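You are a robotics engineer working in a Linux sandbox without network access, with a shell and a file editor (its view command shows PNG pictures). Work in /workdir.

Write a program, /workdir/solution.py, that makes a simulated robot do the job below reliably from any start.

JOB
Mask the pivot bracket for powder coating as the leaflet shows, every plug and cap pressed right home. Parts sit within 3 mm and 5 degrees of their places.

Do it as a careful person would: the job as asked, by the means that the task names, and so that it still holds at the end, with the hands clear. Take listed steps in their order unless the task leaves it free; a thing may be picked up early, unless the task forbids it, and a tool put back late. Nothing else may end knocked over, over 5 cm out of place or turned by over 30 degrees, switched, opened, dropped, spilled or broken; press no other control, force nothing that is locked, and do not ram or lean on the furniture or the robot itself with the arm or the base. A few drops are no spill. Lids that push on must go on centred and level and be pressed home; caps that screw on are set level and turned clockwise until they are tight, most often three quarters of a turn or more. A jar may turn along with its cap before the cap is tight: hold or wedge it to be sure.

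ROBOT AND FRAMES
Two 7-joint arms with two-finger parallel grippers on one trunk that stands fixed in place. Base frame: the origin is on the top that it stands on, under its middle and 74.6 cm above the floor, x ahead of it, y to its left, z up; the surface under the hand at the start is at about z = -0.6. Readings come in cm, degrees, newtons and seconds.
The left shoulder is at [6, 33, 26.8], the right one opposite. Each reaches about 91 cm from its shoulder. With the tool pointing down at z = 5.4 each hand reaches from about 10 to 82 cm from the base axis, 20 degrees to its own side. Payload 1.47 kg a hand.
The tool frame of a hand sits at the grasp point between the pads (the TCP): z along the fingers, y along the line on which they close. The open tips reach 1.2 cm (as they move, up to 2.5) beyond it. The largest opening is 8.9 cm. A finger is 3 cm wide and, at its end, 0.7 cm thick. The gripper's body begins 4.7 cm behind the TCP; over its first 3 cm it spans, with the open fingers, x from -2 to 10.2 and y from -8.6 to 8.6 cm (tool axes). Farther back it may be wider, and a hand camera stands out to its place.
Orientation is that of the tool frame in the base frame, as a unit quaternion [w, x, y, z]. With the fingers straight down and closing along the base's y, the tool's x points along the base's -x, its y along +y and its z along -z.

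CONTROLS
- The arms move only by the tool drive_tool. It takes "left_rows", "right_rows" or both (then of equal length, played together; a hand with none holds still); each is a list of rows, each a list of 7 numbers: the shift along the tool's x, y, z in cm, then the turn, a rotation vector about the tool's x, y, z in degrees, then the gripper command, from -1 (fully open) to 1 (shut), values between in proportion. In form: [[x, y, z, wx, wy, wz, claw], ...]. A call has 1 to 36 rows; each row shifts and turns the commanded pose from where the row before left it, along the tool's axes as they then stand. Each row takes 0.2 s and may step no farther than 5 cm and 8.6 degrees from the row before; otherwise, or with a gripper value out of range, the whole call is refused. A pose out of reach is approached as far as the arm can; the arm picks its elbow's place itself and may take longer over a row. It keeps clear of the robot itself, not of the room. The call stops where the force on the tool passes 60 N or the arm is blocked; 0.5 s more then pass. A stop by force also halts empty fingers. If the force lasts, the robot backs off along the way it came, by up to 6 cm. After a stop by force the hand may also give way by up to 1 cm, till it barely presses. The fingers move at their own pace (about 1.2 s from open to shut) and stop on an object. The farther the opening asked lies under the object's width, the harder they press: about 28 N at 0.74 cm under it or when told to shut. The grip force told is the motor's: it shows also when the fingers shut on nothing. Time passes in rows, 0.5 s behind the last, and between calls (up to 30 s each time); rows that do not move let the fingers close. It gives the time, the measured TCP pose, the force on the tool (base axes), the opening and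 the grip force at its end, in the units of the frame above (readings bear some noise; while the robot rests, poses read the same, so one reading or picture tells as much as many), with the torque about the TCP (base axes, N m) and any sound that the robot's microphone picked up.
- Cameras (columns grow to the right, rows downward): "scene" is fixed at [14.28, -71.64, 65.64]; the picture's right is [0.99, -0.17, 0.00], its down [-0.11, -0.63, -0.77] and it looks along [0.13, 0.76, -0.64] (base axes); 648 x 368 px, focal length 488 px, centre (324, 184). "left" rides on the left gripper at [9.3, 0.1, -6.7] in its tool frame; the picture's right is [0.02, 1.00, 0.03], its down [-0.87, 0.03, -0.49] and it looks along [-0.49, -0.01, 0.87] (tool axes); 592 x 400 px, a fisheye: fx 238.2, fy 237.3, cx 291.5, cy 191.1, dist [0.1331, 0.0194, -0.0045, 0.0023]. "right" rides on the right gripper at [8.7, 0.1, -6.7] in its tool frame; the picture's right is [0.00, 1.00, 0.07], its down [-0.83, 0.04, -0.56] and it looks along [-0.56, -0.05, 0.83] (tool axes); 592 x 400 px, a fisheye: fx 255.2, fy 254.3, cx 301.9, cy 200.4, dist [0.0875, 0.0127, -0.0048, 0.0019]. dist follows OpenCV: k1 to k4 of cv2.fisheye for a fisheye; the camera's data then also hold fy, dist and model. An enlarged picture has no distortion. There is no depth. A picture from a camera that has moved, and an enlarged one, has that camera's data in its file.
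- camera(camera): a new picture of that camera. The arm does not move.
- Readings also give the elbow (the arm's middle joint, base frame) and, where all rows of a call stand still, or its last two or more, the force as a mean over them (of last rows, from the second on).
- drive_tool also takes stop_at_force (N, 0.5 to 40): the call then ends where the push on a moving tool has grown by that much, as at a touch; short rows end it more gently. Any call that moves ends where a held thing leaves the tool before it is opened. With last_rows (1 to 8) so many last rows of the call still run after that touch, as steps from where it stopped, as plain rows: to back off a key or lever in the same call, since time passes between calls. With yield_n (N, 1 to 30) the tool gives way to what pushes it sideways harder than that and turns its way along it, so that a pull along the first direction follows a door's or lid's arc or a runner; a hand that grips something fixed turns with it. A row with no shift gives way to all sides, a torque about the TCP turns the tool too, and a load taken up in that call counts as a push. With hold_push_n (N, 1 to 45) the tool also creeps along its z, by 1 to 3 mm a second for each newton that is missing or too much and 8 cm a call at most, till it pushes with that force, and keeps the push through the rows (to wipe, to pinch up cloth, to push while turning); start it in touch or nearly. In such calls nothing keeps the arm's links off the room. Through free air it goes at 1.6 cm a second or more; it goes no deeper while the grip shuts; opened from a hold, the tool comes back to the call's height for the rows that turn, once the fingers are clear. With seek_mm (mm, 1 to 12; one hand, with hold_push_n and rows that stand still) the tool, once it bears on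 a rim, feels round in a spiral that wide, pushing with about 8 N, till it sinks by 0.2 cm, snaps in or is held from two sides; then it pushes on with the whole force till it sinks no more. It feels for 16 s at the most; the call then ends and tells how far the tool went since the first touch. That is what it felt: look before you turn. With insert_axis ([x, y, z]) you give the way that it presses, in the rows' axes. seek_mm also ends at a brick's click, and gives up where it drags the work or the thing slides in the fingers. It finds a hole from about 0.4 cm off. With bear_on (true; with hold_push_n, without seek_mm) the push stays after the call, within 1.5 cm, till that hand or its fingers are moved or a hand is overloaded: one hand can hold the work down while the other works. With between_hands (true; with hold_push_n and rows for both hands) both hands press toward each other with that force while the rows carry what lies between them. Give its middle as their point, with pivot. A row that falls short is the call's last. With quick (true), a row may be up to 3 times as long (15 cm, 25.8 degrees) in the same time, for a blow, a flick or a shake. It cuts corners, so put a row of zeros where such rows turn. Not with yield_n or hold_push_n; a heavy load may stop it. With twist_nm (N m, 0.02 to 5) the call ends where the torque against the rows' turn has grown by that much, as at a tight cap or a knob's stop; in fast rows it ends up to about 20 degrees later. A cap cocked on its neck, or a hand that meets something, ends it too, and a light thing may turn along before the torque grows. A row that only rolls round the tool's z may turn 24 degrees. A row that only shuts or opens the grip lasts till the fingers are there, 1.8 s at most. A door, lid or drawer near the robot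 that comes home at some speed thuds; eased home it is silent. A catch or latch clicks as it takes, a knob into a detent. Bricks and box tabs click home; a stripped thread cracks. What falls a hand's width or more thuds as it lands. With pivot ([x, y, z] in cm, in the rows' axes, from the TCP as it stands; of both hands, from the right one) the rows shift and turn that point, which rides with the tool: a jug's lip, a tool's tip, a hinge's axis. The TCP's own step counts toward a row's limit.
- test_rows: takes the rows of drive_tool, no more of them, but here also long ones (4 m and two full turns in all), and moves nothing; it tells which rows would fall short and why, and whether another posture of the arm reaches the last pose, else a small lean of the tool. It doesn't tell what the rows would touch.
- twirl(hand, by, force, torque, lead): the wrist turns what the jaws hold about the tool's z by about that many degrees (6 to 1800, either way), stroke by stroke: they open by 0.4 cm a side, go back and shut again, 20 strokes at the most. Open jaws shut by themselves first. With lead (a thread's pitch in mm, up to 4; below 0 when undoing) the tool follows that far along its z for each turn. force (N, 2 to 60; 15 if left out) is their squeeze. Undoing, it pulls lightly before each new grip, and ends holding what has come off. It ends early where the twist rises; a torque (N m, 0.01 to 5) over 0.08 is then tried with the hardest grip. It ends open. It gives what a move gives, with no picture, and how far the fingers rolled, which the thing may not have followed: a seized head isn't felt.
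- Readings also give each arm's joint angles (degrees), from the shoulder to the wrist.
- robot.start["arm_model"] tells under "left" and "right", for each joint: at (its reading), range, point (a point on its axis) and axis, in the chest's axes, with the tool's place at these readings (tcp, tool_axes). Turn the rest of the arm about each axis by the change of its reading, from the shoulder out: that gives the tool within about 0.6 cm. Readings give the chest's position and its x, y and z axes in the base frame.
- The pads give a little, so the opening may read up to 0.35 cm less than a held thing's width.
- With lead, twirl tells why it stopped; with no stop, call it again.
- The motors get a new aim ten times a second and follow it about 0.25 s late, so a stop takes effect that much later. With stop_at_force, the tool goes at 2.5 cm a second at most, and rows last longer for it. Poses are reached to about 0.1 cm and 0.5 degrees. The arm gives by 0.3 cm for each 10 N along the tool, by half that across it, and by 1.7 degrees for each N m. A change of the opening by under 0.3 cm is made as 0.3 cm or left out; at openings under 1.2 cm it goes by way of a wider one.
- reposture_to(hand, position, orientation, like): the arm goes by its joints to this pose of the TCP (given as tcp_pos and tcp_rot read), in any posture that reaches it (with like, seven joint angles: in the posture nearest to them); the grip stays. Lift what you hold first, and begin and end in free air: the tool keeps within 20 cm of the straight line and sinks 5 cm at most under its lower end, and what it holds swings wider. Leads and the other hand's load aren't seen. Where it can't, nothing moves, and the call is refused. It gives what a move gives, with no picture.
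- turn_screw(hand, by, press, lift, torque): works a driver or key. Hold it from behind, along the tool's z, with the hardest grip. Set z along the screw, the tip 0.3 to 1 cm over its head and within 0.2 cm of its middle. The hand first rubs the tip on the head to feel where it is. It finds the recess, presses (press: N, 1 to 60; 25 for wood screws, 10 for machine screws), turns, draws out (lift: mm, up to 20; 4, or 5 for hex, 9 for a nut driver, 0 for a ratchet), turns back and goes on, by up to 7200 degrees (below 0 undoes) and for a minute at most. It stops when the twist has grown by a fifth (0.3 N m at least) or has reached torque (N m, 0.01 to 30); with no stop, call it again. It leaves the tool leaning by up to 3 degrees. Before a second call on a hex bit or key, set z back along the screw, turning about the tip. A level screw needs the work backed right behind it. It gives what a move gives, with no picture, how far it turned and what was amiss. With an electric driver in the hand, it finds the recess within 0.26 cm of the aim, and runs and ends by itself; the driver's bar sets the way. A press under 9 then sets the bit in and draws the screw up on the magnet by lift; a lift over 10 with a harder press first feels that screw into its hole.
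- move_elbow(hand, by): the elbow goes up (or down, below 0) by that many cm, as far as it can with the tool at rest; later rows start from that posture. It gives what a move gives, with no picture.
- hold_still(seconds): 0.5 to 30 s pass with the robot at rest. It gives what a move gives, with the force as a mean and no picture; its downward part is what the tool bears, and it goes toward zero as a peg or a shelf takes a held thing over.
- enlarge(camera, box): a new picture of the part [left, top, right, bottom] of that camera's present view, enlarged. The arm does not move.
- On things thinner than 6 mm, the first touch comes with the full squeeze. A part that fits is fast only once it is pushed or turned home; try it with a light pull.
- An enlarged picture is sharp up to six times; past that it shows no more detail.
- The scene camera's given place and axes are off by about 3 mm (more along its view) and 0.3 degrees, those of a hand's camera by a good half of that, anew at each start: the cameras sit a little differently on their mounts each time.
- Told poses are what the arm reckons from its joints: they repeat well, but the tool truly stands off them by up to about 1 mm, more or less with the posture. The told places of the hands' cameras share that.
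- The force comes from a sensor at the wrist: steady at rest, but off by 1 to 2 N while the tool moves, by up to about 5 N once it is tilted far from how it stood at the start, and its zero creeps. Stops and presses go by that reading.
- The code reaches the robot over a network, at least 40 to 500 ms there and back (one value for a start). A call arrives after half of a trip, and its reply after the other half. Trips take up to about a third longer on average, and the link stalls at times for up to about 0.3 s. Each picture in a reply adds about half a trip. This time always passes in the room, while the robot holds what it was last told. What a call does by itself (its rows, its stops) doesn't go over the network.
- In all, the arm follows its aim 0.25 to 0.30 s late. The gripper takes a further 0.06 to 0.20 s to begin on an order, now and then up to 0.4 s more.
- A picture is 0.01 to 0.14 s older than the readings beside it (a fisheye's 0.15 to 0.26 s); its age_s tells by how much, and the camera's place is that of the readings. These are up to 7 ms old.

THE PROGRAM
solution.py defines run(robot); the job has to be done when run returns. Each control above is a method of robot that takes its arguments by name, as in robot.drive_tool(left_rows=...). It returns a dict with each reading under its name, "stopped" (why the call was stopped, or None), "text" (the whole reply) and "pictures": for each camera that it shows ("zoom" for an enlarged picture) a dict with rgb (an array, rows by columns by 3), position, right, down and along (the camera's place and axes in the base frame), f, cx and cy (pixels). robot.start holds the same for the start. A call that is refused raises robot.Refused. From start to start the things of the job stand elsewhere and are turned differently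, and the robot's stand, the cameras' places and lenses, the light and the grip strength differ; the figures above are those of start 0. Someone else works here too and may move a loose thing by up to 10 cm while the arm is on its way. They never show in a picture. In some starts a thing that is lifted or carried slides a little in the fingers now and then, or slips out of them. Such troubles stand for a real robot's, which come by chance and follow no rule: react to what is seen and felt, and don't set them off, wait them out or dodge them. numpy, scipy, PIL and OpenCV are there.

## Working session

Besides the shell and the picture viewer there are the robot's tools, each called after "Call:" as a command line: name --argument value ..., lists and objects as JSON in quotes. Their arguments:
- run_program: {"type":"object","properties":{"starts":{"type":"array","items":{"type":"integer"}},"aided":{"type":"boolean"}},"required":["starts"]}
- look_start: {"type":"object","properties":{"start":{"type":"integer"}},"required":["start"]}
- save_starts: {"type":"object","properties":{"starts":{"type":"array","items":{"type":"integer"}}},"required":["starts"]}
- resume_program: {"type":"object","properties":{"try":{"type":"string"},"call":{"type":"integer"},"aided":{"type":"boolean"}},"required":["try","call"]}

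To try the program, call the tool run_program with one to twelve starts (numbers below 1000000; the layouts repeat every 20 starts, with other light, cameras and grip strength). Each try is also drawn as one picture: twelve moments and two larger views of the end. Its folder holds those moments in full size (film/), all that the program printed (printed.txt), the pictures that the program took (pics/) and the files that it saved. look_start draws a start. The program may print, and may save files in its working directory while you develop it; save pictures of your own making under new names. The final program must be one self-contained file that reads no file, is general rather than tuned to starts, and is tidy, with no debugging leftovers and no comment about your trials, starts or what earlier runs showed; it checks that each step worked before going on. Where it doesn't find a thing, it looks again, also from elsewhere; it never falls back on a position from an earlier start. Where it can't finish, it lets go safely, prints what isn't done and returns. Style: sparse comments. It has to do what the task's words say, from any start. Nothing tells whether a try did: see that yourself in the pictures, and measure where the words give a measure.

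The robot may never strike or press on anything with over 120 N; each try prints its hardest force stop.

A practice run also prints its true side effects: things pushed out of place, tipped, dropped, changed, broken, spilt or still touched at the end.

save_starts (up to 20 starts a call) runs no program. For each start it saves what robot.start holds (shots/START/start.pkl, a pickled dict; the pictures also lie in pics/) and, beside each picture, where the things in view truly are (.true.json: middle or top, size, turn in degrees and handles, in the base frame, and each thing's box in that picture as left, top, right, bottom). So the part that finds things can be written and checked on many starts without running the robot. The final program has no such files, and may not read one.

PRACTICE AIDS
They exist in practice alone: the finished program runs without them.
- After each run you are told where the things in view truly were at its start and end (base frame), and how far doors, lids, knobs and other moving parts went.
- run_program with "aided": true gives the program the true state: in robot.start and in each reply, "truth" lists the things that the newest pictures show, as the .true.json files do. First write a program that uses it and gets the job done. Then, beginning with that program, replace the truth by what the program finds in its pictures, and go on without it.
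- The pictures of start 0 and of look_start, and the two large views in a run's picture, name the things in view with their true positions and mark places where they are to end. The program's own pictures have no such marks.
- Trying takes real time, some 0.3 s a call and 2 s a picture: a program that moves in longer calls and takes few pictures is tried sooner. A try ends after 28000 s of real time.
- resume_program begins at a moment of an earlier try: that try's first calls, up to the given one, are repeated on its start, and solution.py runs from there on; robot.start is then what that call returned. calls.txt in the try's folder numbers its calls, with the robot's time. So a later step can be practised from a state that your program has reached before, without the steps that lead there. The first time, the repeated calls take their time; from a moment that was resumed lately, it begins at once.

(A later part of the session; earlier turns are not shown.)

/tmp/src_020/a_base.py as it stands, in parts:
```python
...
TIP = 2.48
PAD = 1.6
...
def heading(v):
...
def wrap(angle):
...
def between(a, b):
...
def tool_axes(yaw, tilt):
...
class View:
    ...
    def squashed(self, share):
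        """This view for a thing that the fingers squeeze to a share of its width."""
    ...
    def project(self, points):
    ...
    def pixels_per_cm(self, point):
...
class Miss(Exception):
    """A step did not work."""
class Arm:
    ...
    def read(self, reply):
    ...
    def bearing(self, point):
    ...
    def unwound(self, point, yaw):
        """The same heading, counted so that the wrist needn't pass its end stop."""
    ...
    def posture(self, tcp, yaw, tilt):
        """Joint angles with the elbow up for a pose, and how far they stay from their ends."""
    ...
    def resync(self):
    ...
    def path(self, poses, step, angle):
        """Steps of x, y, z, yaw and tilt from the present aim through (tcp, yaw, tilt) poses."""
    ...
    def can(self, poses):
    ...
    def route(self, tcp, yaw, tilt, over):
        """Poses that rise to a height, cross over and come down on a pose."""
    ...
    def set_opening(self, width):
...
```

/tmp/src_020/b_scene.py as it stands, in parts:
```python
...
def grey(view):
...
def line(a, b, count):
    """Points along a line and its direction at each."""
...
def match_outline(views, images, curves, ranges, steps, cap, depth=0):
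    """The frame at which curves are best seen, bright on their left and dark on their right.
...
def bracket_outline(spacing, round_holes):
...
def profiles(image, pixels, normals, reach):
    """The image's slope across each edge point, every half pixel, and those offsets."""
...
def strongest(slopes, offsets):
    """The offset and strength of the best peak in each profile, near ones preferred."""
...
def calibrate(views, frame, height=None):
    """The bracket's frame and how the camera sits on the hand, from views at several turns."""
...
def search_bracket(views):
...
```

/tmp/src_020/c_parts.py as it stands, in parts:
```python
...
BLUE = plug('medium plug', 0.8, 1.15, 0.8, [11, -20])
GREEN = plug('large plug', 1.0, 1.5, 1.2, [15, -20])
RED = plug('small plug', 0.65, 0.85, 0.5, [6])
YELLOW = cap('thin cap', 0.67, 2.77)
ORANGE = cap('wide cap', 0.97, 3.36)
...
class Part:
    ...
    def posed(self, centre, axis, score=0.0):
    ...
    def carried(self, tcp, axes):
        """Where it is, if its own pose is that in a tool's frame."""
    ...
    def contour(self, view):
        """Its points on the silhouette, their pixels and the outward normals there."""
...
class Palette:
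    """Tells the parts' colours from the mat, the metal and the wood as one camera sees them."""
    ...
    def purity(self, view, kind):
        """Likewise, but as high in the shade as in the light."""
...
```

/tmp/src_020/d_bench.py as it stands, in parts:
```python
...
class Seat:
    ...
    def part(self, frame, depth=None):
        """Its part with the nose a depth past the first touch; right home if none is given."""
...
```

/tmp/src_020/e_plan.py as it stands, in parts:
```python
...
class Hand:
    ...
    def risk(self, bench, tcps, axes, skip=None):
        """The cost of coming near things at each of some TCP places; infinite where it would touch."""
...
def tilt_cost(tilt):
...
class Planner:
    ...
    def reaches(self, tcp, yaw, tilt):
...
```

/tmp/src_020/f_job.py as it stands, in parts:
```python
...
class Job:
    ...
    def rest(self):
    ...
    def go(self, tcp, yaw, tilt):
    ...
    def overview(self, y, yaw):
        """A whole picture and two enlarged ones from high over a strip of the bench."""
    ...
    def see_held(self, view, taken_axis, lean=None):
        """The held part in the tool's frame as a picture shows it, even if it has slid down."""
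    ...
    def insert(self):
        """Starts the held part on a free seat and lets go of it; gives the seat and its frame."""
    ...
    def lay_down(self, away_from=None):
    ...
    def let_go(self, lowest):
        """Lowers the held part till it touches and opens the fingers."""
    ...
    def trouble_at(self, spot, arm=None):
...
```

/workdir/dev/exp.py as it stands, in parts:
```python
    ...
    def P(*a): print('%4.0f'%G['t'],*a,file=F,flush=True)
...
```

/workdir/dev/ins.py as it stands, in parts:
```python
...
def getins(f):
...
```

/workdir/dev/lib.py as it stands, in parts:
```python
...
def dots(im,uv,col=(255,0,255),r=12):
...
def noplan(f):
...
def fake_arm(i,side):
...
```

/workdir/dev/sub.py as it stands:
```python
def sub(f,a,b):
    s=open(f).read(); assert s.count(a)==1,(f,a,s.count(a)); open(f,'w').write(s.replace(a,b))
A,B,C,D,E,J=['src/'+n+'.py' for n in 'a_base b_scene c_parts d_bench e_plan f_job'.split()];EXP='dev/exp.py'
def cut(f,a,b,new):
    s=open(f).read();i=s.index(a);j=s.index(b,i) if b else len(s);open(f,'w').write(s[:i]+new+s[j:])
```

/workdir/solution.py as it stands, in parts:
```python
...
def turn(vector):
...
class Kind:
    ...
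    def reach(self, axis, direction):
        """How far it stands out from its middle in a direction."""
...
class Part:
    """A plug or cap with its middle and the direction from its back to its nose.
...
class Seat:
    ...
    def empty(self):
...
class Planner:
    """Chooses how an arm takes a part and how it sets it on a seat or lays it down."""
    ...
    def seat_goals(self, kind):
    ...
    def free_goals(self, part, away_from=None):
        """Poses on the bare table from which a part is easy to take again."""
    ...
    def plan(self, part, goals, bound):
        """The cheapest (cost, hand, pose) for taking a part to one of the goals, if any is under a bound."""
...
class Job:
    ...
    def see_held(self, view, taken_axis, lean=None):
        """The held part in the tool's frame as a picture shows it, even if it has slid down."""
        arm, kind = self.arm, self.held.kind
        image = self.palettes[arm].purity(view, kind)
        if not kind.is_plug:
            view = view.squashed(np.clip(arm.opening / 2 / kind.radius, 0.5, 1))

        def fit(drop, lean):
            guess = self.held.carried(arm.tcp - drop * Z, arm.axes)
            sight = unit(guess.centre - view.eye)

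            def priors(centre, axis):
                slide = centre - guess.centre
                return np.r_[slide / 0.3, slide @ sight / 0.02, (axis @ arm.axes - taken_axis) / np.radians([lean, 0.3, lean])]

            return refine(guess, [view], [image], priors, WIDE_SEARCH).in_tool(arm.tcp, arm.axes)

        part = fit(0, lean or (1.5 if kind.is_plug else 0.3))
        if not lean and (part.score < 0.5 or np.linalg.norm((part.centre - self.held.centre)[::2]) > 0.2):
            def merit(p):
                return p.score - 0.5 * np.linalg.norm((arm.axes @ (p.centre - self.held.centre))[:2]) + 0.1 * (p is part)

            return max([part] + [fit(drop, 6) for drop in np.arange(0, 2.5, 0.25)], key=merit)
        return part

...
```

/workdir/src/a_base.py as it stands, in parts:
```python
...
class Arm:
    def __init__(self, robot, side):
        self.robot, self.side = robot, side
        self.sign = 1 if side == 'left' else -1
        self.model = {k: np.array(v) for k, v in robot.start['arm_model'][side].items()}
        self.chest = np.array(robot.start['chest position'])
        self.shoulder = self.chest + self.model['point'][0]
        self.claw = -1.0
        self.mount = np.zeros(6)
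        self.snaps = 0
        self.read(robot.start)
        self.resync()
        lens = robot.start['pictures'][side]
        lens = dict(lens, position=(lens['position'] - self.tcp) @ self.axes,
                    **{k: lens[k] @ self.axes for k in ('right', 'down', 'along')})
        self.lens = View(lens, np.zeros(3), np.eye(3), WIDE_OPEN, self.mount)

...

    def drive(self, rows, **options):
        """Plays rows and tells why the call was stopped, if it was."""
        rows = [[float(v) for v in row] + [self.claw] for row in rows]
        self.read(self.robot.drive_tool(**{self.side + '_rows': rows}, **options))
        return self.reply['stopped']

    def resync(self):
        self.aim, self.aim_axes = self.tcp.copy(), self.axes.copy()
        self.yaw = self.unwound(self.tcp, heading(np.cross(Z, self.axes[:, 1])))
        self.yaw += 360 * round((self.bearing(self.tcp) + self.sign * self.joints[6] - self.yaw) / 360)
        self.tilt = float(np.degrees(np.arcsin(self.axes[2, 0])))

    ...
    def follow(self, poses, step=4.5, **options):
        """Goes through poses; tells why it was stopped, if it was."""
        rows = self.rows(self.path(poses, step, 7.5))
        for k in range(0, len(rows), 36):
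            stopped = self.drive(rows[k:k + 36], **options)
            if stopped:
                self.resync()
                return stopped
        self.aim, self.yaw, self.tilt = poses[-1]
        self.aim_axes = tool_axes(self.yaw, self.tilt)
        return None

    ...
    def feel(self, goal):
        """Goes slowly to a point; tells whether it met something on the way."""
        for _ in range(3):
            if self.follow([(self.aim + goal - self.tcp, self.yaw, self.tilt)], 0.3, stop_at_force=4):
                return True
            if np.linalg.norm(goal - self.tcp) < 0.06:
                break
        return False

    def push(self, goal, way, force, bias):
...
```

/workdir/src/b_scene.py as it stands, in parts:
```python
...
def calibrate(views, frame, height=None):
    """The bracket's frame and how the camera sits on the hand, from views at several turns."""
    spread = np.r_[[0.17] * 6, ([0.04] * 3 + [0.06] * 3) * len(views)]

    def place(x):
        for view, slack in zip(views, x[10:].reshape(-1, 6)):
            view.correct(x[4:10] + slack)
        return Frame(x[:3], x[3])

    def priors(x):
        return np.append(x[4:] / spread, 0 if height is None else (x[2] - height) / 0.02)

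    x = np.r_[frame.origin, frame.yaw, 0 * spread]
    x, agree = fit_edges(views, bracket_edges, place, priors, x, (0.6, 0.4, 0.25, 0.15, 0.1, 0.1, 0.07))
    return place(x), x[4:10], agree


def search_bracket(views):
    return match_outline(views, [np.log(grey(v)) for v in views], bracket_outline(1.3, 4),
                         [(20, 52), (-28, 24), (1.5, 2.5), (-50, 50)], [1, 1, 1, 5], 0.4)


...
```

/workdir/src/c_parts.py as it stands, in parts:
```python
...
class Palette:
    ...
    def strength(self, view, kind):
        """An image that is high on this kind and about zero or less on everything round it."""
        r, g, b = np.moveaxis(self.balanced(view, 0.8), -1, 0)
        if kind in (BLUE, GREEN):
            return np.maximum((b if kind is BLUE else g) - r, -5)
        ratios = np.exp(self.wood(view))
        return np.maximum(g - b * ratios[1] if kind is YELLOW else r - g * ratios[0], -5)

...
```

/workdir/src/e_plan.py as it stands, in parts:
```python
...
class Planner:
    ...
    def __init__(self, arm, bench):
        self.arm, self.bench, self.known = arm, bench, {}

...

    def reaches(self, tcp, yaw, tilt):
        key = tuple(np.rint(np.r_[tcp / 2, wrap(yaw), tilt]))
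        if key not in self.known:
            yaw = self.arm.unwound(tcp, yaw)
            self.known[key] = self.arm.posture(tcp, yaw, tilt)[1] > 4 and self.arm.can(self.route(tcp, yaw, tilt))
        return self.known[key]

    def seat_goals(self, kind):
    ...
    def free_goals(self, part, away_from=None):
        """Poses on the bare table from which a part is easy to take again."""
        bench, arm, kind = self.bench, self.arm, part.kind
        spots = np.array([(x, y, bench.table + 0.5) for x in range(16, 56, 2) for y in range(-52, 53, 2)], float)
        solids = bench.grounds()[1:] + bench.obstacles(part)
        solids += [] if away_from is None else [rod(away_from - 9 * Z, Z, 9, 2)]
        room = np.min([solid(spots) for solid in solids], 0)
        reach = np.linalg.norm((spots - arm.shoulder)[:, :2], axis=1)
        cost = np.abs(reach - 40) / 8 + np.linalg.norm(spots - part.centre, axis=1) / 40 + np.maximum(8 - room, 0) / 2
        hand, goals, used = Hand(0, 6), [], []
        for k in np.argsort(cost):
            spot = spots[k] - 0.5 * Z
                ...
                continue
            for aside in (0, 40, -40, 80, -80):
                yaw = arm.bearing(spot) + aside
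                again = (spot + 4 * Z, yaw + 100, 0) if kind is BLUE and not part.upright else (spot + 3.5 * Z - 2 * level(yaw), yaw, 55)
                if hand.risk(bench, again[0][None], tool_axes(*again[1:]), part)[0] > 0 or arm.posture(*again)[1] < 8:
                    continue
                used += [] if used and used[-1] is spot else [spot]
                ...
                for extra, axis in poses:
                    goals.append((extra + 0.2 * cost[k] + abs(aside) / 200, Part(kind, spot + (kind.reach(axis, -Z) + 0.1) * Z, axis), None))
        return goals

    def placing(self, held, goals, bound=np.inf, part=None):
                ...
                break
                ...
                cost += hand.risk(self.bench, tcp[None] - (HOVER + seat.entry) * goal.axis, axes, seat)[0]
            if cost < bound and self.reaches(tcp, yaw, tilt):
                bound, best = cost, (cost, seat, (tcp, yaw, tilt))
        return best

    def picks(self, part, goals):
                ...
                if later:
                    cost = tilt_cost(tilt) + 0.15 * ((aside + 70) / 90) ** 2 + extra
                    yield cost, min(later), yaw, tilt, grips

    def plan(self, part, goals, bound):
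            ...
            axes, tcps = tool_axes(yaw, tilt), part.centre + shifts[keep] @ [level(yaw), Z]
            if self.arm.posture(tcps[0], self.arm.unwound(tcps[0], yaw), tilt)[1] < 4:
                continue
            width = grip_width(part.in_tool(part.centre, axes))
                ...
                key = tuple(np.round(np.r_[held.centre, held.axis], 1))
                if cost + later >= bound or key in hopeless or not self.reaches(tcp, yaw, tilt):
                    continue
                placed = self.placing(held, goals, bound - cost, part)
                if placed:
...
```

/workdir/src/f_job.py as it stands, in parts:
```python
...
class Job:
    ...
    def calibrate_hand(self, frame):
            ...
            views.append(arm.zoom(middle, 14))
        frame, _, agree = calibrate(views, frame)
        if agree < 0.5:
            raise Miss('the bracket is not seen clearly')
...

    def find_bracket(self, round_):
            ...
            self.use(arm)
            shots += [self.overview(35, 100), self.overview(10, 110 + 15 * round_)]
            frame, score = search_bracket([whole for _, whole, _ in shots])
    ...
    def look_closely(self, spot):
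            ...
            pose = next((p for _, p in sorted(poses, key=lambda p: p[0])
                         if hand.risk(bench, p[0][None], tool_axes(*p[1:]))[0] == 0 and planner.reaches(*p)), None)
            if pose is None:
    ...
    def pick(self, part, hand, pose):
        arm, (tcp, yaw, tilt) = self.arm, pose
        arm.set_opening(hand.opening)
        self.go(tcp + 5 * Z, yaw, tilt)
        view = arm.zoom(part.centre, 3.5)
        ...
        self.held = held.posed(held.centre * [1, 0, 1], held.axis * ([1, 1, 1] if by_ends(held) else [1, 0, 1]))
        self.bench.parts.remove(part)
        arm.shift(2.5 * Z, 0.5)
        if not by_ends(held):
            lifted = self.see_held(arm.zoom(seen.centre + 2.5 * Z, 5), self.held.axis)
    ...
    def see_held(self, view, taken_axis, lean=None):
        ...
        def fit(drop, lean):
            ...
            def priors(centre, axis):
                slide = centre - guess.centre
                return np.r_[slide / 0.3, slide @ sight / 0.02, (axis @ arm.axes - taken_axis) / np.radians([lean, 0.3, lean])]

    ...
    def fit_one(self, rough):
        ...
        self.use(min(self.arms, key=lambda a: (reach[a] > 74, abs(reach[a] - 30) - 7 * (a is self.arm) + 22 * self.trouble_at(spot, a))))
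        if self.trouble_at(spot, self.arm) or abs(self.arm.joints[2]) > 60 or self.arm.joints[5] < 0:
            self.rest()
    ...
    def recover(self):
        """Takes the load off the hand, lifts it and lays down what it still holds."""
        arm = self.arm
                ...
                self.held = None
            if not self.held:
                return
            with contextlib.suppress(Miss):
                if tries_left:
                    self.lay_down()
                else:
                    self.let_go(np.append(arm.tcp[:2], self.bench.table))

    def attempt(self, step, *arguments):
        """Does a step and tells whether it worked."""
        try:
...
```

View /tmp/m.png

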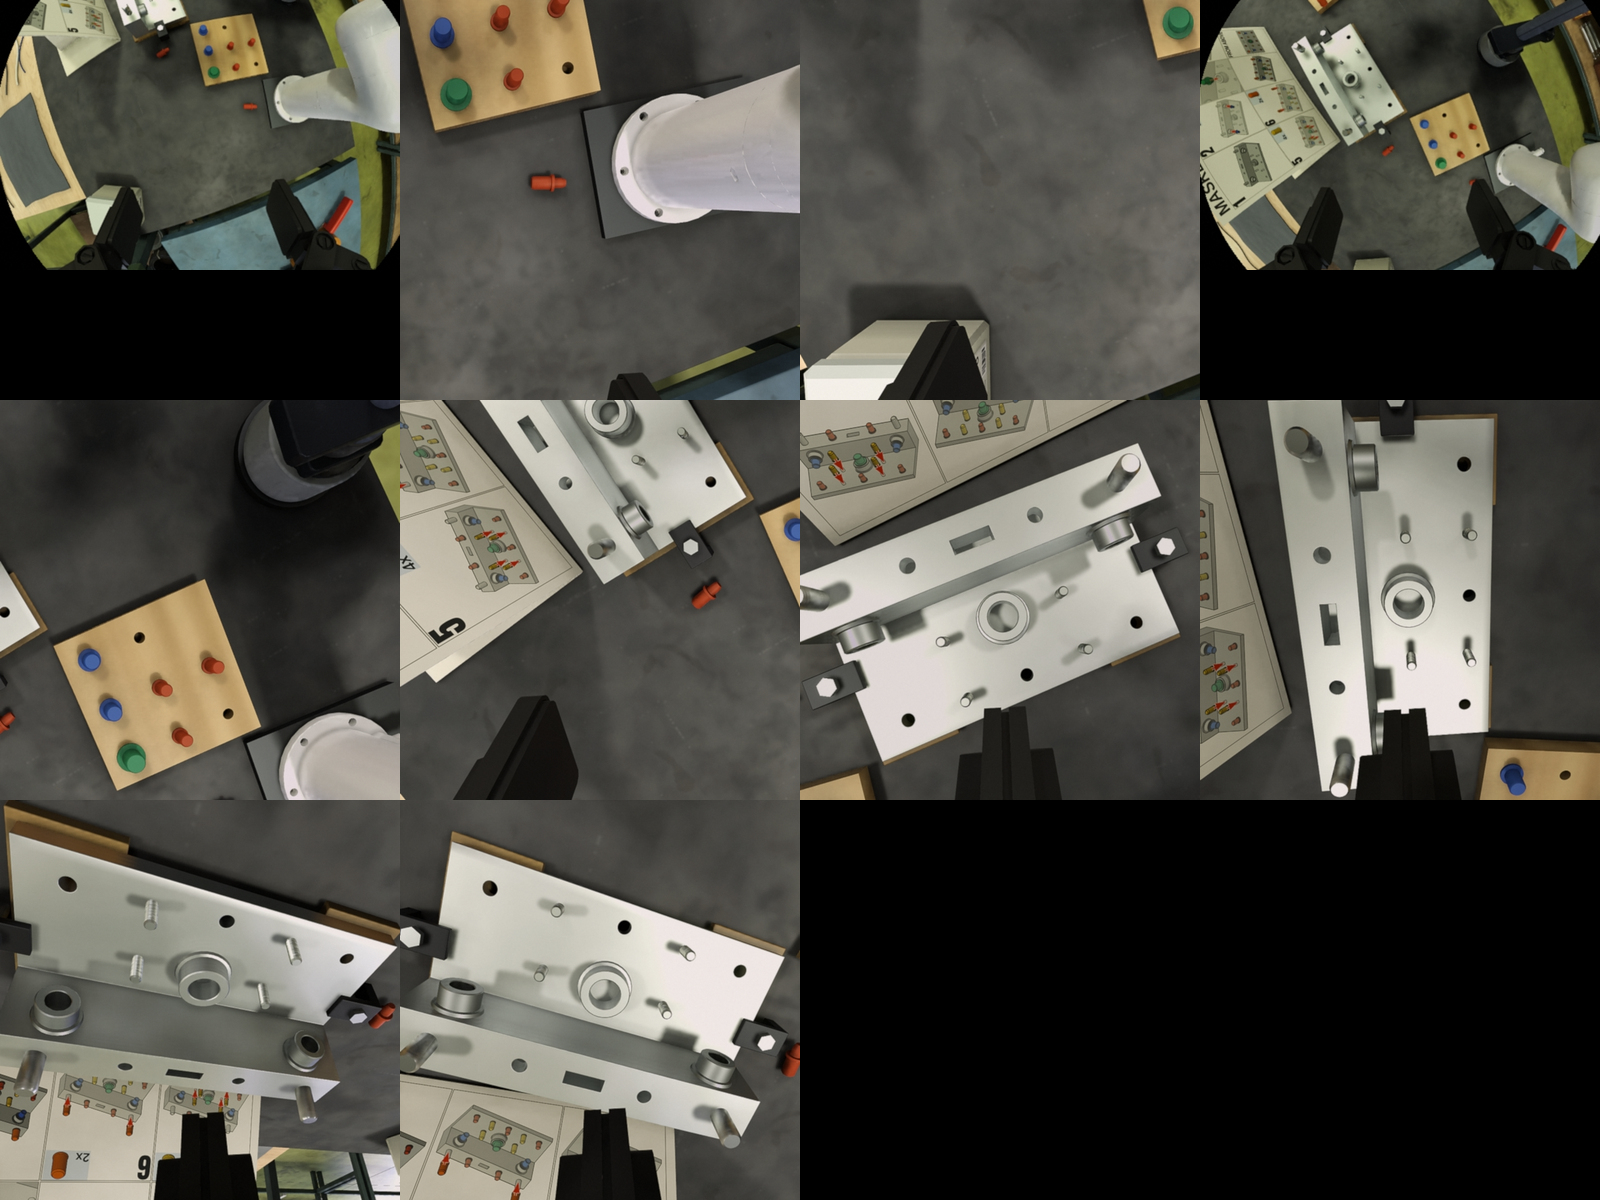

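```bash
cd /workdir && rm /tmp/m.png; python3 dev/ins.py runs/020_start8/ins0700.pkl runs/020_start8/ins0704.pkl runs/020_start8/ins0712.pkl runs/020_start8/ins0798.pkl
```

```text
(no output)
```

View /tmp/m.png

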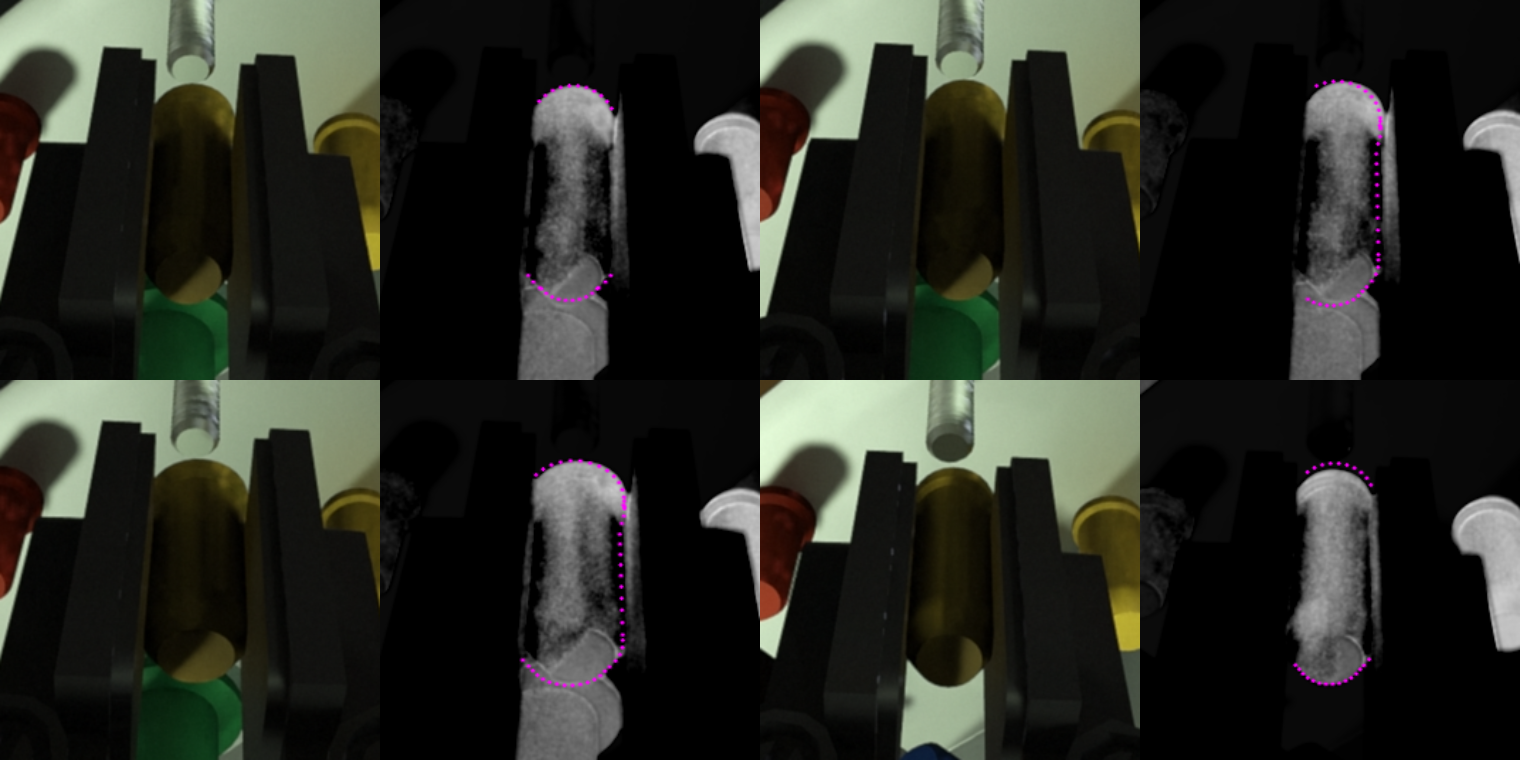

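```bash
cd /workdir && cat > /tmp/a.py <<'E'
import sys; sys.path.insert(0,'/workdir/dev')
from ins import *
for d in sorted(glob.glob('/workdir/runs/020_*')):
    o={}
    for f in sorted(glob.glob(d+'/ins*.pkl')):
        v,b,h,tk,pal,fr,T=getins(f)
        key=round(float(((v.told_eye-v.tcp)@v.tool)[0]),0),round(float(pal.gain[0]),3)
        o.setdefault(key[1],[]).append('%s%d'%({BLUE:'b',GREEN:'g',RED:'r',YELLOW:'y',ORANGE:'o'}[h.kind],round(100*h.centre[1])))
    print(d[-7:]);[print('  ',' '.join(x)) for x in o.values()]
E
python3 /tmp/a.py
```

```text
start11
   b12 b2 g7 r2 r7 r7 r4 r-3 o10
   y-11 y10 y3 y-1 y-11 y1 y6 o-4
start12
   b1 b11 g6 r5 r2 r4 r1 r13
   y0 y-1 y10 y5 o6 o5
start14
   b-4 b-4 g-2 r-2 r2 r4 r-6
   r5 y10 y-1 y8 y0 o0 o-3
start15
   b0 b0 g0 g-1 r2 r-4 r-3 r-4
   y4 y-3 y9 y4 y6 y3 o-3 o4
_start8
   b3 b2 g1 r-3 r-2 r3 r1 r6 y0
   y1 y-8 y1 y0 y-24 y-6 y-4 y-4 y-4 y-4 y-2 y0 y0 y3 o2 o0
_start9
   b2 b-2 g2 g3 r2 r2 r0 r6 r0 y3 y2 y-7 y-5 y-2 y-5 y2 y10 o-7 o3
```

```bash
cd /workdir && cat > /tmp/e.py <<'E'
import sys; sys.path.insert(0,'dev')
from sub import *
# continuous yaw
sub(A,'''    def resync(self):
        self.aim, self.aim_axes = self.tcp.copy(), self.axes.copy()
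        self.yaw = self.unwound(self.tcp, heading(np.cross(Z, self.axes[:, 1])))
        self.yaw += 360 * round((self.bearing(self.tcp) + self.sign * self.joints[6] - self.yaw) / 360)
''','''    def resync(self, yaw=None):
        """Takes the measured pose as the aim, its heading counted near a given one or as the wrist is wound."""
        if yaw is None:
            yaw = self.bearing(self.tcp) + self.sign * self.joints[6]
        self.aim, self.aim_axes = self.tcp.copy(), self.axes.copy()
        self.yaw = yaw + wrap(heading(np.cross(Z, self.axes[:, 1])) - yaw)
''')
sub(A,'''        rows = self.rows(self.path(poses, step, 7.5))
        for k in range(0, len(rows), 36):
            stopped = self.drive(rows[k:k + 36], **options)
            if stopped:
                self.resync()
''','''        path = self.path(poses, step, 7.5)
        rows = self.rows(path)
        for k in range(0, len(rows), 36):
            stopped = self.drive(rows[k:k + 36], **options)
            if stopped:
                self.resync(min(path, key=lambda p: np.linalg.norm(p[:3] - self.tcp) + between(tool_axes(*p[3:])[:, 1], self.axes[:, 1]))[3])
''')
sub(A,'''            self.resync()
            if stopped or miss > 2.5''','''            self.resync(self.yaw)
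            if stopped or miss > 2.5''')
sub(A,'''            if np.linalg.norm(goal - self.tcp) < 0.06:
                break
        return False
''','''            miss = np.linalg.norm(goal - self.tcp)
            if miss > 0.5:
                self.resync(self.yaw)
                raise Miss('a pose is out of reach')
            if miss < 0.06:
                break
        return False
''')
sub(A,'''    def drive(self, rows, **options):''','''    def strain(self, tcp, yaw, tilt):
        """The cost of a pose: infinite at the joints' ends, high near them or with the wrist bent backward."""
        joints, slack = self.posture(tcp, self.unwound(tcp, yaw), tilt)
        backward = abs(wrap(joints[4] + 180 * (joints[5] < 0)))
        return np.inf if slack < 4 else np.clip((backward - 95) / 20, 0, 3) + max(10 - slack, 0) / 5

    def drive(self, rows, **options):''')
sub(A,'''        self.snaps = 0
''','''        self.snaps = 0
        self.grips_tried = []
''')
sub(E,'''    def reaches(self, tcp, yaw, tilt):
        key = tuple(np.rint(np.r_[tcp / 2, wrap(yaw), tilt]))
        if key not in self.known:
            yaw = self.arm.unwound(tcp, yaw)
            self.known[key] = self.arm.posture(tcp, yaw, tilt)[1] > 4 and self.arm.can(self.route(tcp, yaw, tilt))
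        return self.known[key]
''','''    def strain(self, tcp, yaw, tilt, bound):
        """The arm's cost of a pose; infinite if that passes a bound or the arm can't get there."""
        key = tuple(np.rint(np.r_[tcp / 2, wrap(yaw), tilt]))
        if key not in self.strains:
            self.strains[key] = self.arm.strain(tcp, yaw, tilt)
        if self.strains[key] < bound and key not in self.reached:
            self.reached[key] = self.arm.can(self.route(tcp, yaw, tilt))
        return self.strains[key] if self.strains[key] < bound and self.reached[key] else np.inf
''')
sub(E,'self.arm, self.bench, self.known = arm, bench, {}','self.arm, self.bench = arm, bench\n        self.strains, self.reached = {}, {}')
sub(E,'''            if cost < bound and self.reaches(tcp, yaw, tilt):
''','''            if cost < bound:
                cost += self.strain(tcp, yaw, tilt, bound - cost)
            if cost < bound:
''')
sub(E,'''            if self.arm.posture(tcps[0], self.arm.unwound(tcps[0], yaw), tilt)[1] < 4:
''','''            if own + later + self.arm.strain(tcps[0], yaw, tilt) >= bound:
''')
sub(E,'''                if cost + later >= bound or key in hopeless or not self.reaches(tcp, yaw, tilt):
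                    continue
''','''                cost += np.inf if key in hopeless else self.strain(tcp, yaw, tilt, bound - cost - later)
                if cost + later >= bound:
                    continue
''')
sub(E,'''                    cost = tilt_cost(tilt) + 0.15 * ((aside + 70) / 90) ** 2 + extra
''','''                    tried = sum(np.linalg.norm(spot - part.centre) < 1.5 and abs(wrap(y - yaw)) < 25 and abs(t - tilt) < 18
                                for spot, y, t in self.arm.grips_tried)
                    cost = tilt_cost(tilt) + 0.15 * ((aside + 70) / 90) ** 2 + extra + 2 * tried ** 2
''')
sub(E,'''            for aside in (0, 40, -40, 80, -80):
                yaw = arm.bearing(spot) + aside
''','''            for aside in (-120, -80, -40, 0, 40, 80, 120):
                yaw = arm.bearing(spot) + aside * arm.sign
''')
sub(E,'''                if hand.risk(bench, again[0][None], tool_axes(*again[1:]), part)[0] > 0 or arm.posture(*again)[1] < 8:
''','''                if hand.risk(bench, again[0][None], tool_axes(*again[1:]), part)[0] + arm.strain(*again) > 0:
''')
sub(E,'abs(aside) / 200, Part','abs(aside + 60) / 300, Part')
sub(J,'and planner.reaches(*p)), None)','and planner.strain(*p, 2) < 2), None)')
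sub(J,'''        arm.set_opening(hand.opening)
        self.go(tcp + 5 * Z''','''        arm.grips_tried.append((part.centre, yaw, tilt))
        arm.set_opening(hand.opening)
        self.go(tcp + 5 * Z''')
sub(J,'''        self.bench.parts.remove(part)
''','''        self.bench.parts.remove(part)
        arm.grips_tried.pop()
''')
# rest after every miss
sub(J,'''        if self.trouble_at(spot, self.arm) or abs(self.arm.joints[2]) > 60''','''        if abs(self.arm.joints[2]) > 60''')
sub(J,'''            if not self.held:
                return
            with contextlib.suppress(Miss):
                if tries_left:
                    self.lay_down()
                else:
                    self.let_go(np.append(arm.tcp[:2], self.bench.table))
''','''            if not self.held:
                break
            with contextlib.suppress(Miss):
                if tries_left:
                    self.lay_down()
                else:
                    self.let_go(np.append(arm.tcp[:2], self.bench.table))
        with contextlib.suppress(Miss):
            self.rest()
''')
sub(J,'lifts it and lays down what it still holds.','lays down what it still holds and takes it out of the way.')
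# bracket
sub(B,'''def search_bracket(views):
    return match_outline(views, [np.log(grey(v)) for v in views], bracket_outline(1.3, 4),
                         [(20, 52), (-28, 24), (1.5, 2.5), (-50, 50)], [1, 1, 1, 5], 0.4)
''','''def search_bracket(views, middle=(36, -2, 2, 0), spread=(16, 26, 0.5, 50)):
    """Looks for the bracket within a spread of x, y, z and yaw."""
    ranges = np.c_[np.subtract(middle, spread), np.add(middle, spread)]
    return match_outline(views, [np.log(grey(v)) for v in views], bracket_outline(1.3, 4), ranges, [1, 1, 1, 5], 0.4)
''')
sub(B,'(0.6, 0.4, 0.25, 0.15, 0.1, 0.1, 0.07)','(0.8, 0.6, 0.6, 0.4, 0.25, 0.15, 0.1, 0.1, 0.07)')
sub(J,'''        frame, _, agree = calibrate(views, frame)
''','''        frame, _ = search_bracket(views, np.append(frame.origin, frame.yaw), (4, 4, 1, 10))
        frame, _, agree = calibrate(views, frame)
''')
sub(J,'shots += [self.overview(35, 100), self.overview(10, 110 + 15 * round_)]','shots += [self.overview(y, yaw) for y, yaw in ((42, 20), (35, 100), (10, 110 + 15 * round_))]')
# held part
sub(J,'''np.r_[slide / 0.3, slide @ sight / 0.02, (axis''','''np.r_[slide / 0.3, slide @ sight / 0.02, (centre - arm.tcp) @ arm.axes[:, 1] / 0.012,
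                             (axis''')
sub(C,'g - b * ratios[1] if kind','np.minimum(g, 1.1 * r) - b * ratios[1] if kind')
E
python3 /tmp/e.py && cat > /tmp/a.py <<'E'
import sys; sys.path.insert(0,'/workdir/dev')
from ins import *
class AA: pass
for d in sorted(glob.glob('/workdir/runs/020_*')):
    o={}
    for f in sorted(glob.glob(d+'/ins*.pkl')):
        v,b,h,tk,pal,fr,T=getins(f)
        j=Job.__new__(Job);j.arm=a=AA();a.tcp,a.axes,a.opening=v.tcp,v.tool,v.opening;j.palettes={a:pal};j.held=b
        n=j.see_held(v,tk)
        ch=np.linalg.norm((n.nose-h.nose)[::2])
        o.setdefault(round(float(pal.gain[0]),3),[]).append('%s%d/%d'%({BLUE:'b',GREEN:'g',RED:'r',YELLOW:'y',ORANGE:'o'}[h.kind],round(100*n.centre[1]),round(100*(n.score-h.score)))+('!%.2f'%ch if ch>0.07 else ''))
    print(d[-7:]);[print('  ',' '.join(x)) for x in o.values()]
E
python3 /tmp/a.py
```

```text
start11
   b1/-3 b1/-5 g3/-15 r1/-1 r1/-13 r0/-18 r2/-3 r0/-3 o0/-14
   y0/28!0.25 y1/-3!0.12 y2/-4!0.14 y-1/1 y-2/15!0.62 y0/1 y1/29!0.25 o-1/-14
start12
   b0/0 b1/-27 g1/-11 r1/-8 r0/13 r1/-6 r0/-5 r1/-17
   y0/-36!0.10 y0/-43!0.21 y1/10!0.08 y1/15!0.10 o1/-13 o2/-14
start14
   b-1/-10 b-2/-3 g-1/-1 r-1/1 r0/0 r0/-4 r-1/-11
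   r2/-6 y1/27!0.13 y-1/-1 y1/-15 y0/0 o0/0 o-2/-3
start15
   b0/2 b0/0 g0/-1 g-1/-3 r1/-4 r-2/-1 r-2/-4 r-2/-3
   y1/22!0.10 y0/-35!0.22 y1/-6 y2/-9 y1/-9 y0/0 o0/-5 o1/-6
_start8
   b0/0 b1/-8 g0/0 r-1/-3 r-1/-1 r1/0 r0/1 r2/-19 y0/0
   y0/2 y0/30!0.08 y0/26 y0/-1 y-1/-12 y-1/-5!0.12 y-1/7 y-1/13 y-1/0 y-1/-5 y-1/-7 y0/0 y0/0 y2/-4 o1/-1 o0/4
_start9
   b0/-3 b0/-2 g1/-6!0.11 g2/-4 r1/-2 r1/-9 r0/0 r0/-2 r0/1 y1/-3!0.15 y1/-7 y0/-3!1.38 y-1/15!0.22 y0/-7 y-1/-14 y0/-4!0.10 y1/2!0.11 o-1/2 o1/-1
```

```bash
cd /workdir && cat > /tmp/a.py <<'E'
import sys; sys.path.insert(0,'/workdir/dev')
from ins import *
class AA: pass
F=sorted(glob.glob('/workdir/runs/020_start12/ins*.pkl'));F9=sorted(glob.glob('/workdir/runs/020_start9/ins*.pkl'));F15=sorted(glob.glob('/workdir/runs/020_start15/ins*.pkl'))
ims=[]
for f in [F[0],F[1],F[7],F[8],F[9],F9[11],F15[9],F9[12]]:
    v,b,h,tk,pal,fr,T=getins(f)
    j=Job.__new__(Job);j.arm=a=AA();a.tcp,a.axes,a.opening=v.tcp,v.tool,v.opening;j.palettes={a:pal};j.held=b
    n=j.see_held(v,tk)
    print(f[-20:],'true',(T['centre']-v.tcp)@v.tool,'before',b.centre,'old',h.centre,'%.2f'%h.score,'new',n.centre,'%.2f'%n.score)
    vs=v if h.kind.is_plug else v.squashed(np.clip(v.opening/2/h.kind.radius,.5,1))
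    p=h.carried(v.tcp,v.tool);c=v.project(p.centre).astype(int);r=int(2.3*v.pixels_per_cm(p.centre))
    im=(255*(v.rgb/255)**.6).astype(np.uint8)
    dots(im,p.contour(vs)[1],(255,0,255),8);dots(im,n.carried(v.tcp,v.tool).contour(vs)[1],(0,255,255),8)
    for k in (1,-1): dots(im,v.project(v.tcp+line((PAD,k*v.opening/2,-1),(PAD,k*v.opening/2,TIP),14)[0]@v.tool.T),(255,255,255),6)
    ims.append(cv2.resize(im[max(c[1]-r,0):c[1]+r,max(c[0]-r,0):c[0]+r],(400,400)))
cv2.imwrite('/tmp/m.png',np.vstack([np.hstack(ims[i:i+4]) for i in range(0,len(ims),4)])[...,::-1])
E
python3 /tmp/a.py
```

```text
_start12/ins0181.pkl true [-1.74  0.09  2.46] before [-1.65  0.    2.35] old [-1.65  0.01  2.37] 0.71 new [-1.65  0.    2.37] 0.71
_start12/ins0237.pkl true [-1.79  0.12  2.38] before [-1.74  0.    2.34] old [-1.74  0.11  2.36] 0.75 new [-1.74  0.01  2.35] 0.48
_start12/ins0633.pkl true [-0.56  0.05  2.96] before [-0.5  -0.    2.86] old [-0.34  0.13  3.03] 0.50 new [-0.34  0.01  3.03] 0.33
_start12/ins0709.pkl true [-0.69  0.05  2.14] before [-0.75 -0.    2.21] old [-0.7  -0.    2.26] 0.90 new [-0.68 -0.    2.28] 0.53
_start12/ins0779.pkl true [-0.88  0.05  1.86] before [-0.93  0.    1.99] old [-1.03 -0.01  2.18] 0.93 new [-0.89 -0.    2.04] 0.50
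0_start9/ins0638.pkl true [-0.16 -0.03  1.83] before [-0.16  0.02  1.97] old [-0.25 -0.07  1.89] 0.52 new [-0.42  0.    3.08] 0.49
_start15/ins0858.pkl true [-0.87 -0.01  1.81] before [-0.91 -0.    1.91] old [-0.99 -0.03  2.1 ] 0.91 new [-0.83 -0.    2.  ] 0.56
0_start9/ins0644.pkl true [-0.18  0.02  1.87] before [-0.25 -0.07  1.89] old [-0.18 -0.05  1.97] 0.51 new [-0.32 -0.01  2.06] 0.66
```

View /tmp/m.png

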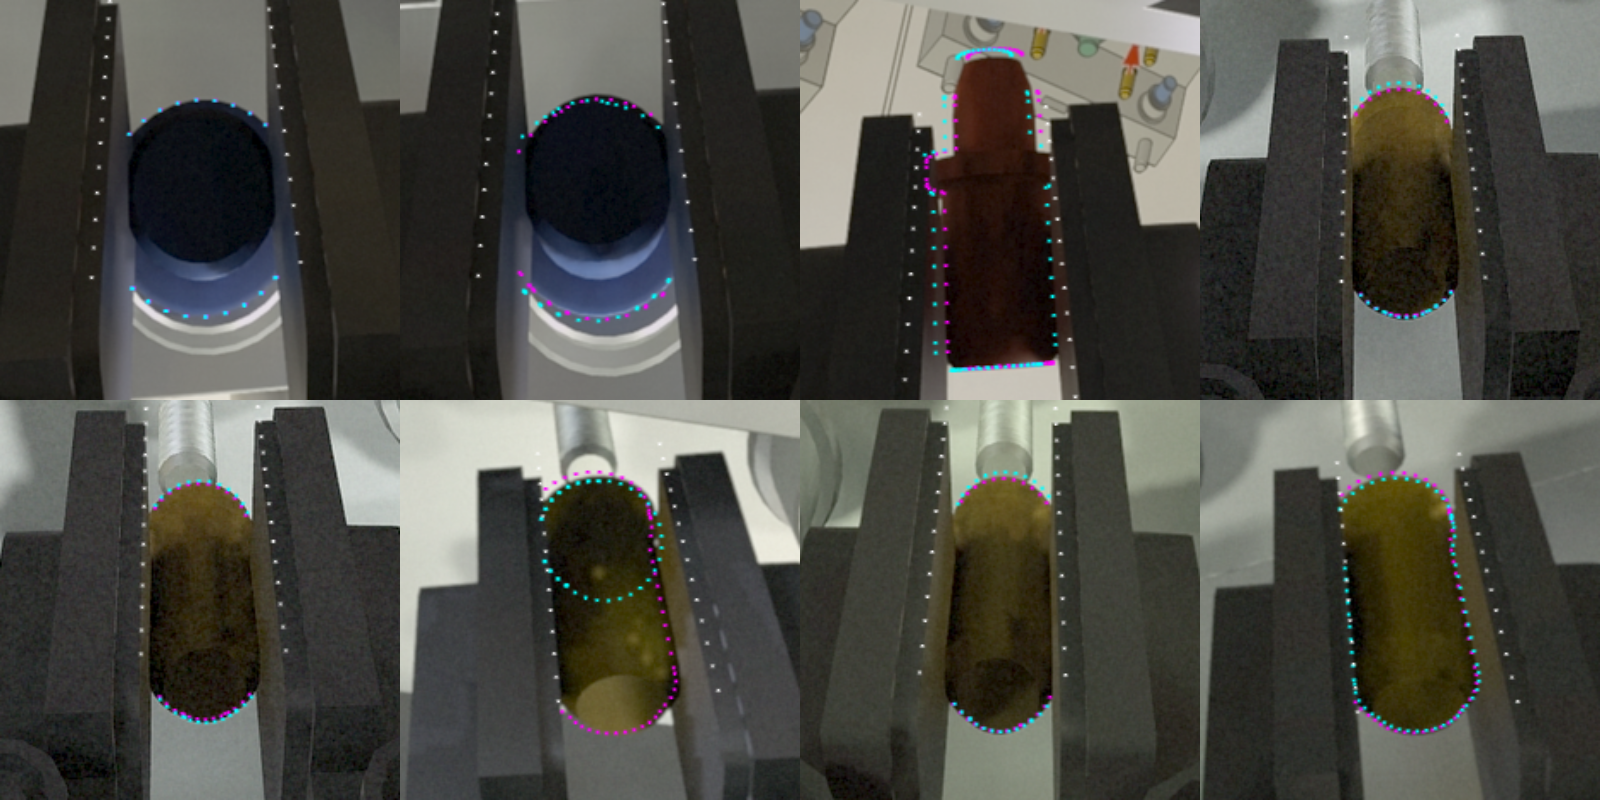

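```bash
cd /workdir && cat > /tmp/a.py <<'E'
import sys; sys.path.insert(0,'/workdir/dev')
from ins import *
for d in sorted(glob.glob('/workdir/runs/020_*')+glob.glob('/workdir/runs/019_*')):
  o=[]
  for f in sorted(glob.glob(d+'/ins*.pkl')):
    v,b,h,tk,pal,fr,T=getins(f)
    if h.kind.is_plug or not T or T['tilt']>1 or between(v.tool@tk,-Z)>1: continue
    vs=v.squashed(np.clip(v.opening/2/h.kind.radius,.5,1))
    p=h.posed(h.centre*[1,0,1],tk).carried(v.tcp,v.tool)
    pts,px,n=p.contour(vs);per=v.pixels_per_cm(p.centre)
    s,of=profiles(pal.purity(v,h.kind),px,n,.3*per);off,st=strongest(-s,of)
    up,dn=n[:,1]<-.85,n[:,1]>.85
    o.append('%s%.2f:%d'%(h.kind.name[0],v.opening,round(100*(np.median(off[up])+np.median(off[dn]))/per))+('' if abs(tk[0])<.02 else '(%d)'%np.degrees(np.arcsin(tk[0]))))
  print(d[-10:],' '.join(o))
E
python3 /tmp/a.py 2>&1 | grep -v Warn
```

```text
19_start10 
19_start11 
19_start12 
19_start13 
019_start3 
019_start5 
019_start8 
019_start9 
20_start11 t1.20:-9 t1.31:-8 t1.20:-10(-9) t1.15:-8(-20) t1.15:-8(-29) w1.61:-1 w1.61:-6(34)
20_start12 t1.15:-10(-9) t1.15:-3(-10) t1.15:-7 t1.28:-8 w1.60:-2 w1.60:0
20_start14 t1.22:-8 t1.18:-7(-10) t1.18:-2 t1.22:-4(30) w1.60:-4 w1.86:-2(-10)
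20_start15 t1.11:-7 t1.15:-5(-9) t1.11:-8 t1.15:-9 t1.15:-8 w1.59:-5 w1.55:-3
020_start8 t1.33:-8 t1.17:-10 t1.17:-7 t1.17:-11 t1.33:-3 t1.33:-6 t1.33:-8 t1.12:-9 t1.17:-6(30) t1.17:-9(-59) t1.33:-8(-59) w1.56:4 w1.87:10
020_start9 t1.12:-8 t1.32:-10 t1.32:-8 t1.12:-8(10) t1.08:-5 t1.12:-10(39) t1.32:-12(39) w1.92:1 w1.52:3(34)
```

```bash
cd /workdir && cat > /tmp/a.py <<'E'
import sys; sys.path.insert(0,'/workdir/dev')
from ins import *
import lib
class AA: pass
D=[(f,)+getins(f) for f in sorted(glob.glob('/workdir/runs/020_*/ins*.pkl'))]
src=open('/workdir/src/f_job.py').read()
p0=Palette.purity
for sig in (0.3,0.05,0.03):
 exec(src.replace('/ 0.012','/ %f'%sig),lib.__dict__)
 for dil in (1,3,5):
  Palette.purity=lambda s,v,k:cv2.dilate(p0(s,v,k),cv2.getStructuringElement(cv2.MORPH_ELLIPSE,(dil,dil)))
  o={}
  for f,v,b,h,tk,pal,fr,T in D:
    j=lib.Job.__new__(lib.Job);j.arm=a=AA();a.tcp,a.axes,a.opening=v.tcp,v.tool,v.opening;j.palettes={a:pal};j.held=b
    n=j.see_held(v,tk);e=(T['centre']-v.tcp)@v.tool-n.centre
    o.setdefault(h.kind.name,[]).append(np.r_[np.minimum(np.abs(e),.4),n.score,min(abs(T['tilt']-between(v.tool@n.axis,-Z)),10),np.linalg.norm(e)>.25])
  print(sig,dil,' | '.join(k[:4]+' %.3f %.3f %.3f s%.2f t%.1f'%tuple(np.mean(x,0)[:5])+' %d'%np.sum(x,0)[5] for k,x in o.items()))
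E
python3 /tmp/a.py 2>&1 | grep -v Warn
```

```text
0.3 1 medi 0.054 0.043 0.049 s0.72 t1.0 0 | larg 0.055 0.040 0.090 s0.76 t1.1 0 | smal 0.076 0.051 0.052 s0.70 t0.6 0 | thin 0.048 0.049 0.072 s0.62 t1.4 2 | wide 0.066 0.048 0.079 s0.73 t0.3 0
0.3 3 medi 0.052 0.040 0.049 s0.73 t0.5 0 | larg 0.060 0.040 0.073 s0.75 t0.8 0 | smal 0.075 0.051 0.051 s0.72 t0.7 0 | thin 0.044 0.046 0.071 s0.63 t1.3 1 | wide 0.064 0.044 0.096 s0.75 t1.1 1
0.3 5 medi 0.050 0.036 0.050 s0.73 t1.1 0 | larg 0.061 0.042 0.069 s0.73 t1.6 0 | smal 0.074 0.052 0.051 s0.75 t1.8 0 | thin 0.040 0.035 0.059 s0.68 t0.6 0 | wide 0.065 0.045 0.094 s0.66 t1.1 1
0.05 1 medi 0.053 0.041 0.048 s0.73 t1.1 0 | larg 0.056 0.040 0.090 s0.75 t1.1 0 | smal 0.076 0.045 0.052 s0.70 t0.6 0 | thin 0.051 0.041 0.069 s0.62 t1.5 1 | wide 0.066 0.044 0.079 s0.73 t0.3 0
0.05 3 medi 0.052 0.040 0.049 s0.73 t0.5 0 | larg 0.054 0.041 0.086 s0.75 t0.8 0 | smal 0.075 0.049 0.051 s0.72 t0.7 0 | thin 0.046 0.039 0.065 s0.62 t1.0 0 | wide 0.064 0.038 0.095 s0.74 t1.1 1
0.05 5 medi 0.050 0.037 0.049 s0.73 t1.1 0 | larg 0.061 0.042 0.069 s0.73 t1.6 0 | smal 0.074 0.050 0.051 s0.75 t1.8 0 | thin 0.040 0.033 0.059 s0.68 t0.6 0 | wide 0.064 0.033 0.095 s0.66 t1.6 1
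0.03 1 medi 0.053 0.041 0.048 s0.72 t1.1 0 | larg 0.056 0.040 0.090 s0.75 t1.1 0 | smal 0.076 0.041 0.051 s0.69 t0.6 0 | thin 0.053 0.040 0.071 s0.61 t1.4 1 | wide 0.065 0.037 0.079 s0.72 t0.3 0
0.03 3 medi 0.051 0.039 0.048 s0.73 t0.6 0 | larg 0.060 0.040 0.073 s0.74 t0.8 0 | smal 0.076 0.045 0.051 s0.71 t0.7 0 | thin 0.046 0.035 0.063 s0.63 t1.0 0 | wide 0.062 0.032 0.076 s0.73 t0.3 0
0.03 5 medi 0.049 0.037 0.050 s0.72 t1.1 0 | larg 0.061 0.042 0.069 s0.73 t1.6 0 | smal 0.074 0.046 0.051 s0.75 t1.8 0 | thin 0.040 0.031 0.059 s0.68 t0.6 0 | wide 0.074 0.032 0.095 s0.65 t1.6 1
```

```bash
cd /workdir && cat > /tmp/e.py <<'E'
import sys; sys.path.insert(0,'dev')
from sub import *
sub(J,'/ 0.012,','/ 0.03,')
sub(J,'''        image = self.palettes[arm].purity(view, kind)
        if not kind.is_plug:''','''        # The bright plate bleeds into the outline of a part in the fingers' shade.
        brush = cv2.getStructuringElement(cv2.MORPH_ELLIPSE, (5, 5) if kind is YELLOW else (3, 3))
        image = cv2.dilate(self.palettes[arm].purity(view, kind), brush)
        if not kind.is_plug:''')
E
python3 /tmp/e.py; cat src/*.py dev/exp.py > solution.py; cat > /tmp/a.py <<'E'
import sys; sys.path.insert(0,'/workdir/dev')
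from lib import *
fs=sorted(glob.glob('/workdir/runs/01[89]_*/noplan*.pkl'))[:1]
b,p,side=noplan(fs[0]);print(fs)
for side in ('left','right'):
  arm=fake_arm(11,side)
  for kind in (RED,BLUE,GREEN,YELLOW,ORANGE):
    o=[]
    for h in range(0,360,45):
        ax=turn(Z*h)@turn(-Y*kind.rests[0])@X
        p=Part(kind,[44,44*arm.sign,b.table+kind.reach(ax,-Z)],ax);b.parts=[p];b.tub=None
        for s in b.seats: s.empty()
        t=time.time();P=Planner(arm,b);d=P.plan(p,P.seat_goals(kind),12);g=P.free_goals(p,p.centre);f=P.plan(p,g,18)
        o.append('%s/%s'%('%.1f'%d[0] if d else '-','%.1f'%f[0] if f else '-'))
    print(side,kind.name,' '.join(o),len(g),'%.1fs'%(time.time()-t))
E
python3 /tmp/a.py
```

```text
['/workdir/runs/019_start11/noplan0775.pkl']
left small plug -/2.7 8.4/2.7 6.1/2.6 -/2.6 5.4/2.6 4.5/2.8 4.4/2.7 4.4/2.6 9 0.5s
left medium plug 1.4/0.7 0.8/0.8 0.7/0.7 0.6/0.7 0.7/0.7 0.8/0.8 1.0/0.7 1.3/0.7 34 1.1s
left large plug -/6.6 -/6.6 -/6.5 -/6.5 -/6.6 -/6.7 -/6.6 -/6.6 36 0.9s
left thin cap 7.6/2.7 5.6/2.7 3.3/2.6 5.0/2.6 3.8/2.6 2.9/2.7 2.8/2.6 2.7/2.6 18 0.8s
left wide cap 5.8/2.4 3.8/2.4 2.4/2.3 2.3/2.3 2.4/2.3 2.4/2.4 2.3/2.3 2.3/2.3 18 0.7s
right small plug -/2.6 4.4/2.5 4.4/2.6 4.5/2.7 5.4/2.6 5.1/2.5 4.8/2.6 8.0/2.7 9 0.6s
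right medium plug 1.4/0.7 1.3/0.6 1.0/0.7 0.8/0.8 0.7/0.7 0.6/0.6 0.7/0.7 0.8/0.8 36 0.9s
right large plug -/6.5 -/6.5 -/6.5 -/6.6 -/6.5 -/6.5 -/6.5 -/6.6 36 0.9s
right thin cap 7.6/2.6 2.7/2.5 2.8/2.5 2.9/2.6 3.8/2.6 3.4/2.5 3.1/2.5 5.7/2.6 18 1.9s
right wide cap 5.1/2.3 2.3/2.2 2.3/2.2 2.4/2.3 2.4/2.3 2.3/2.2 2.4/2.2 3.0/2.3 18 0.8s
```

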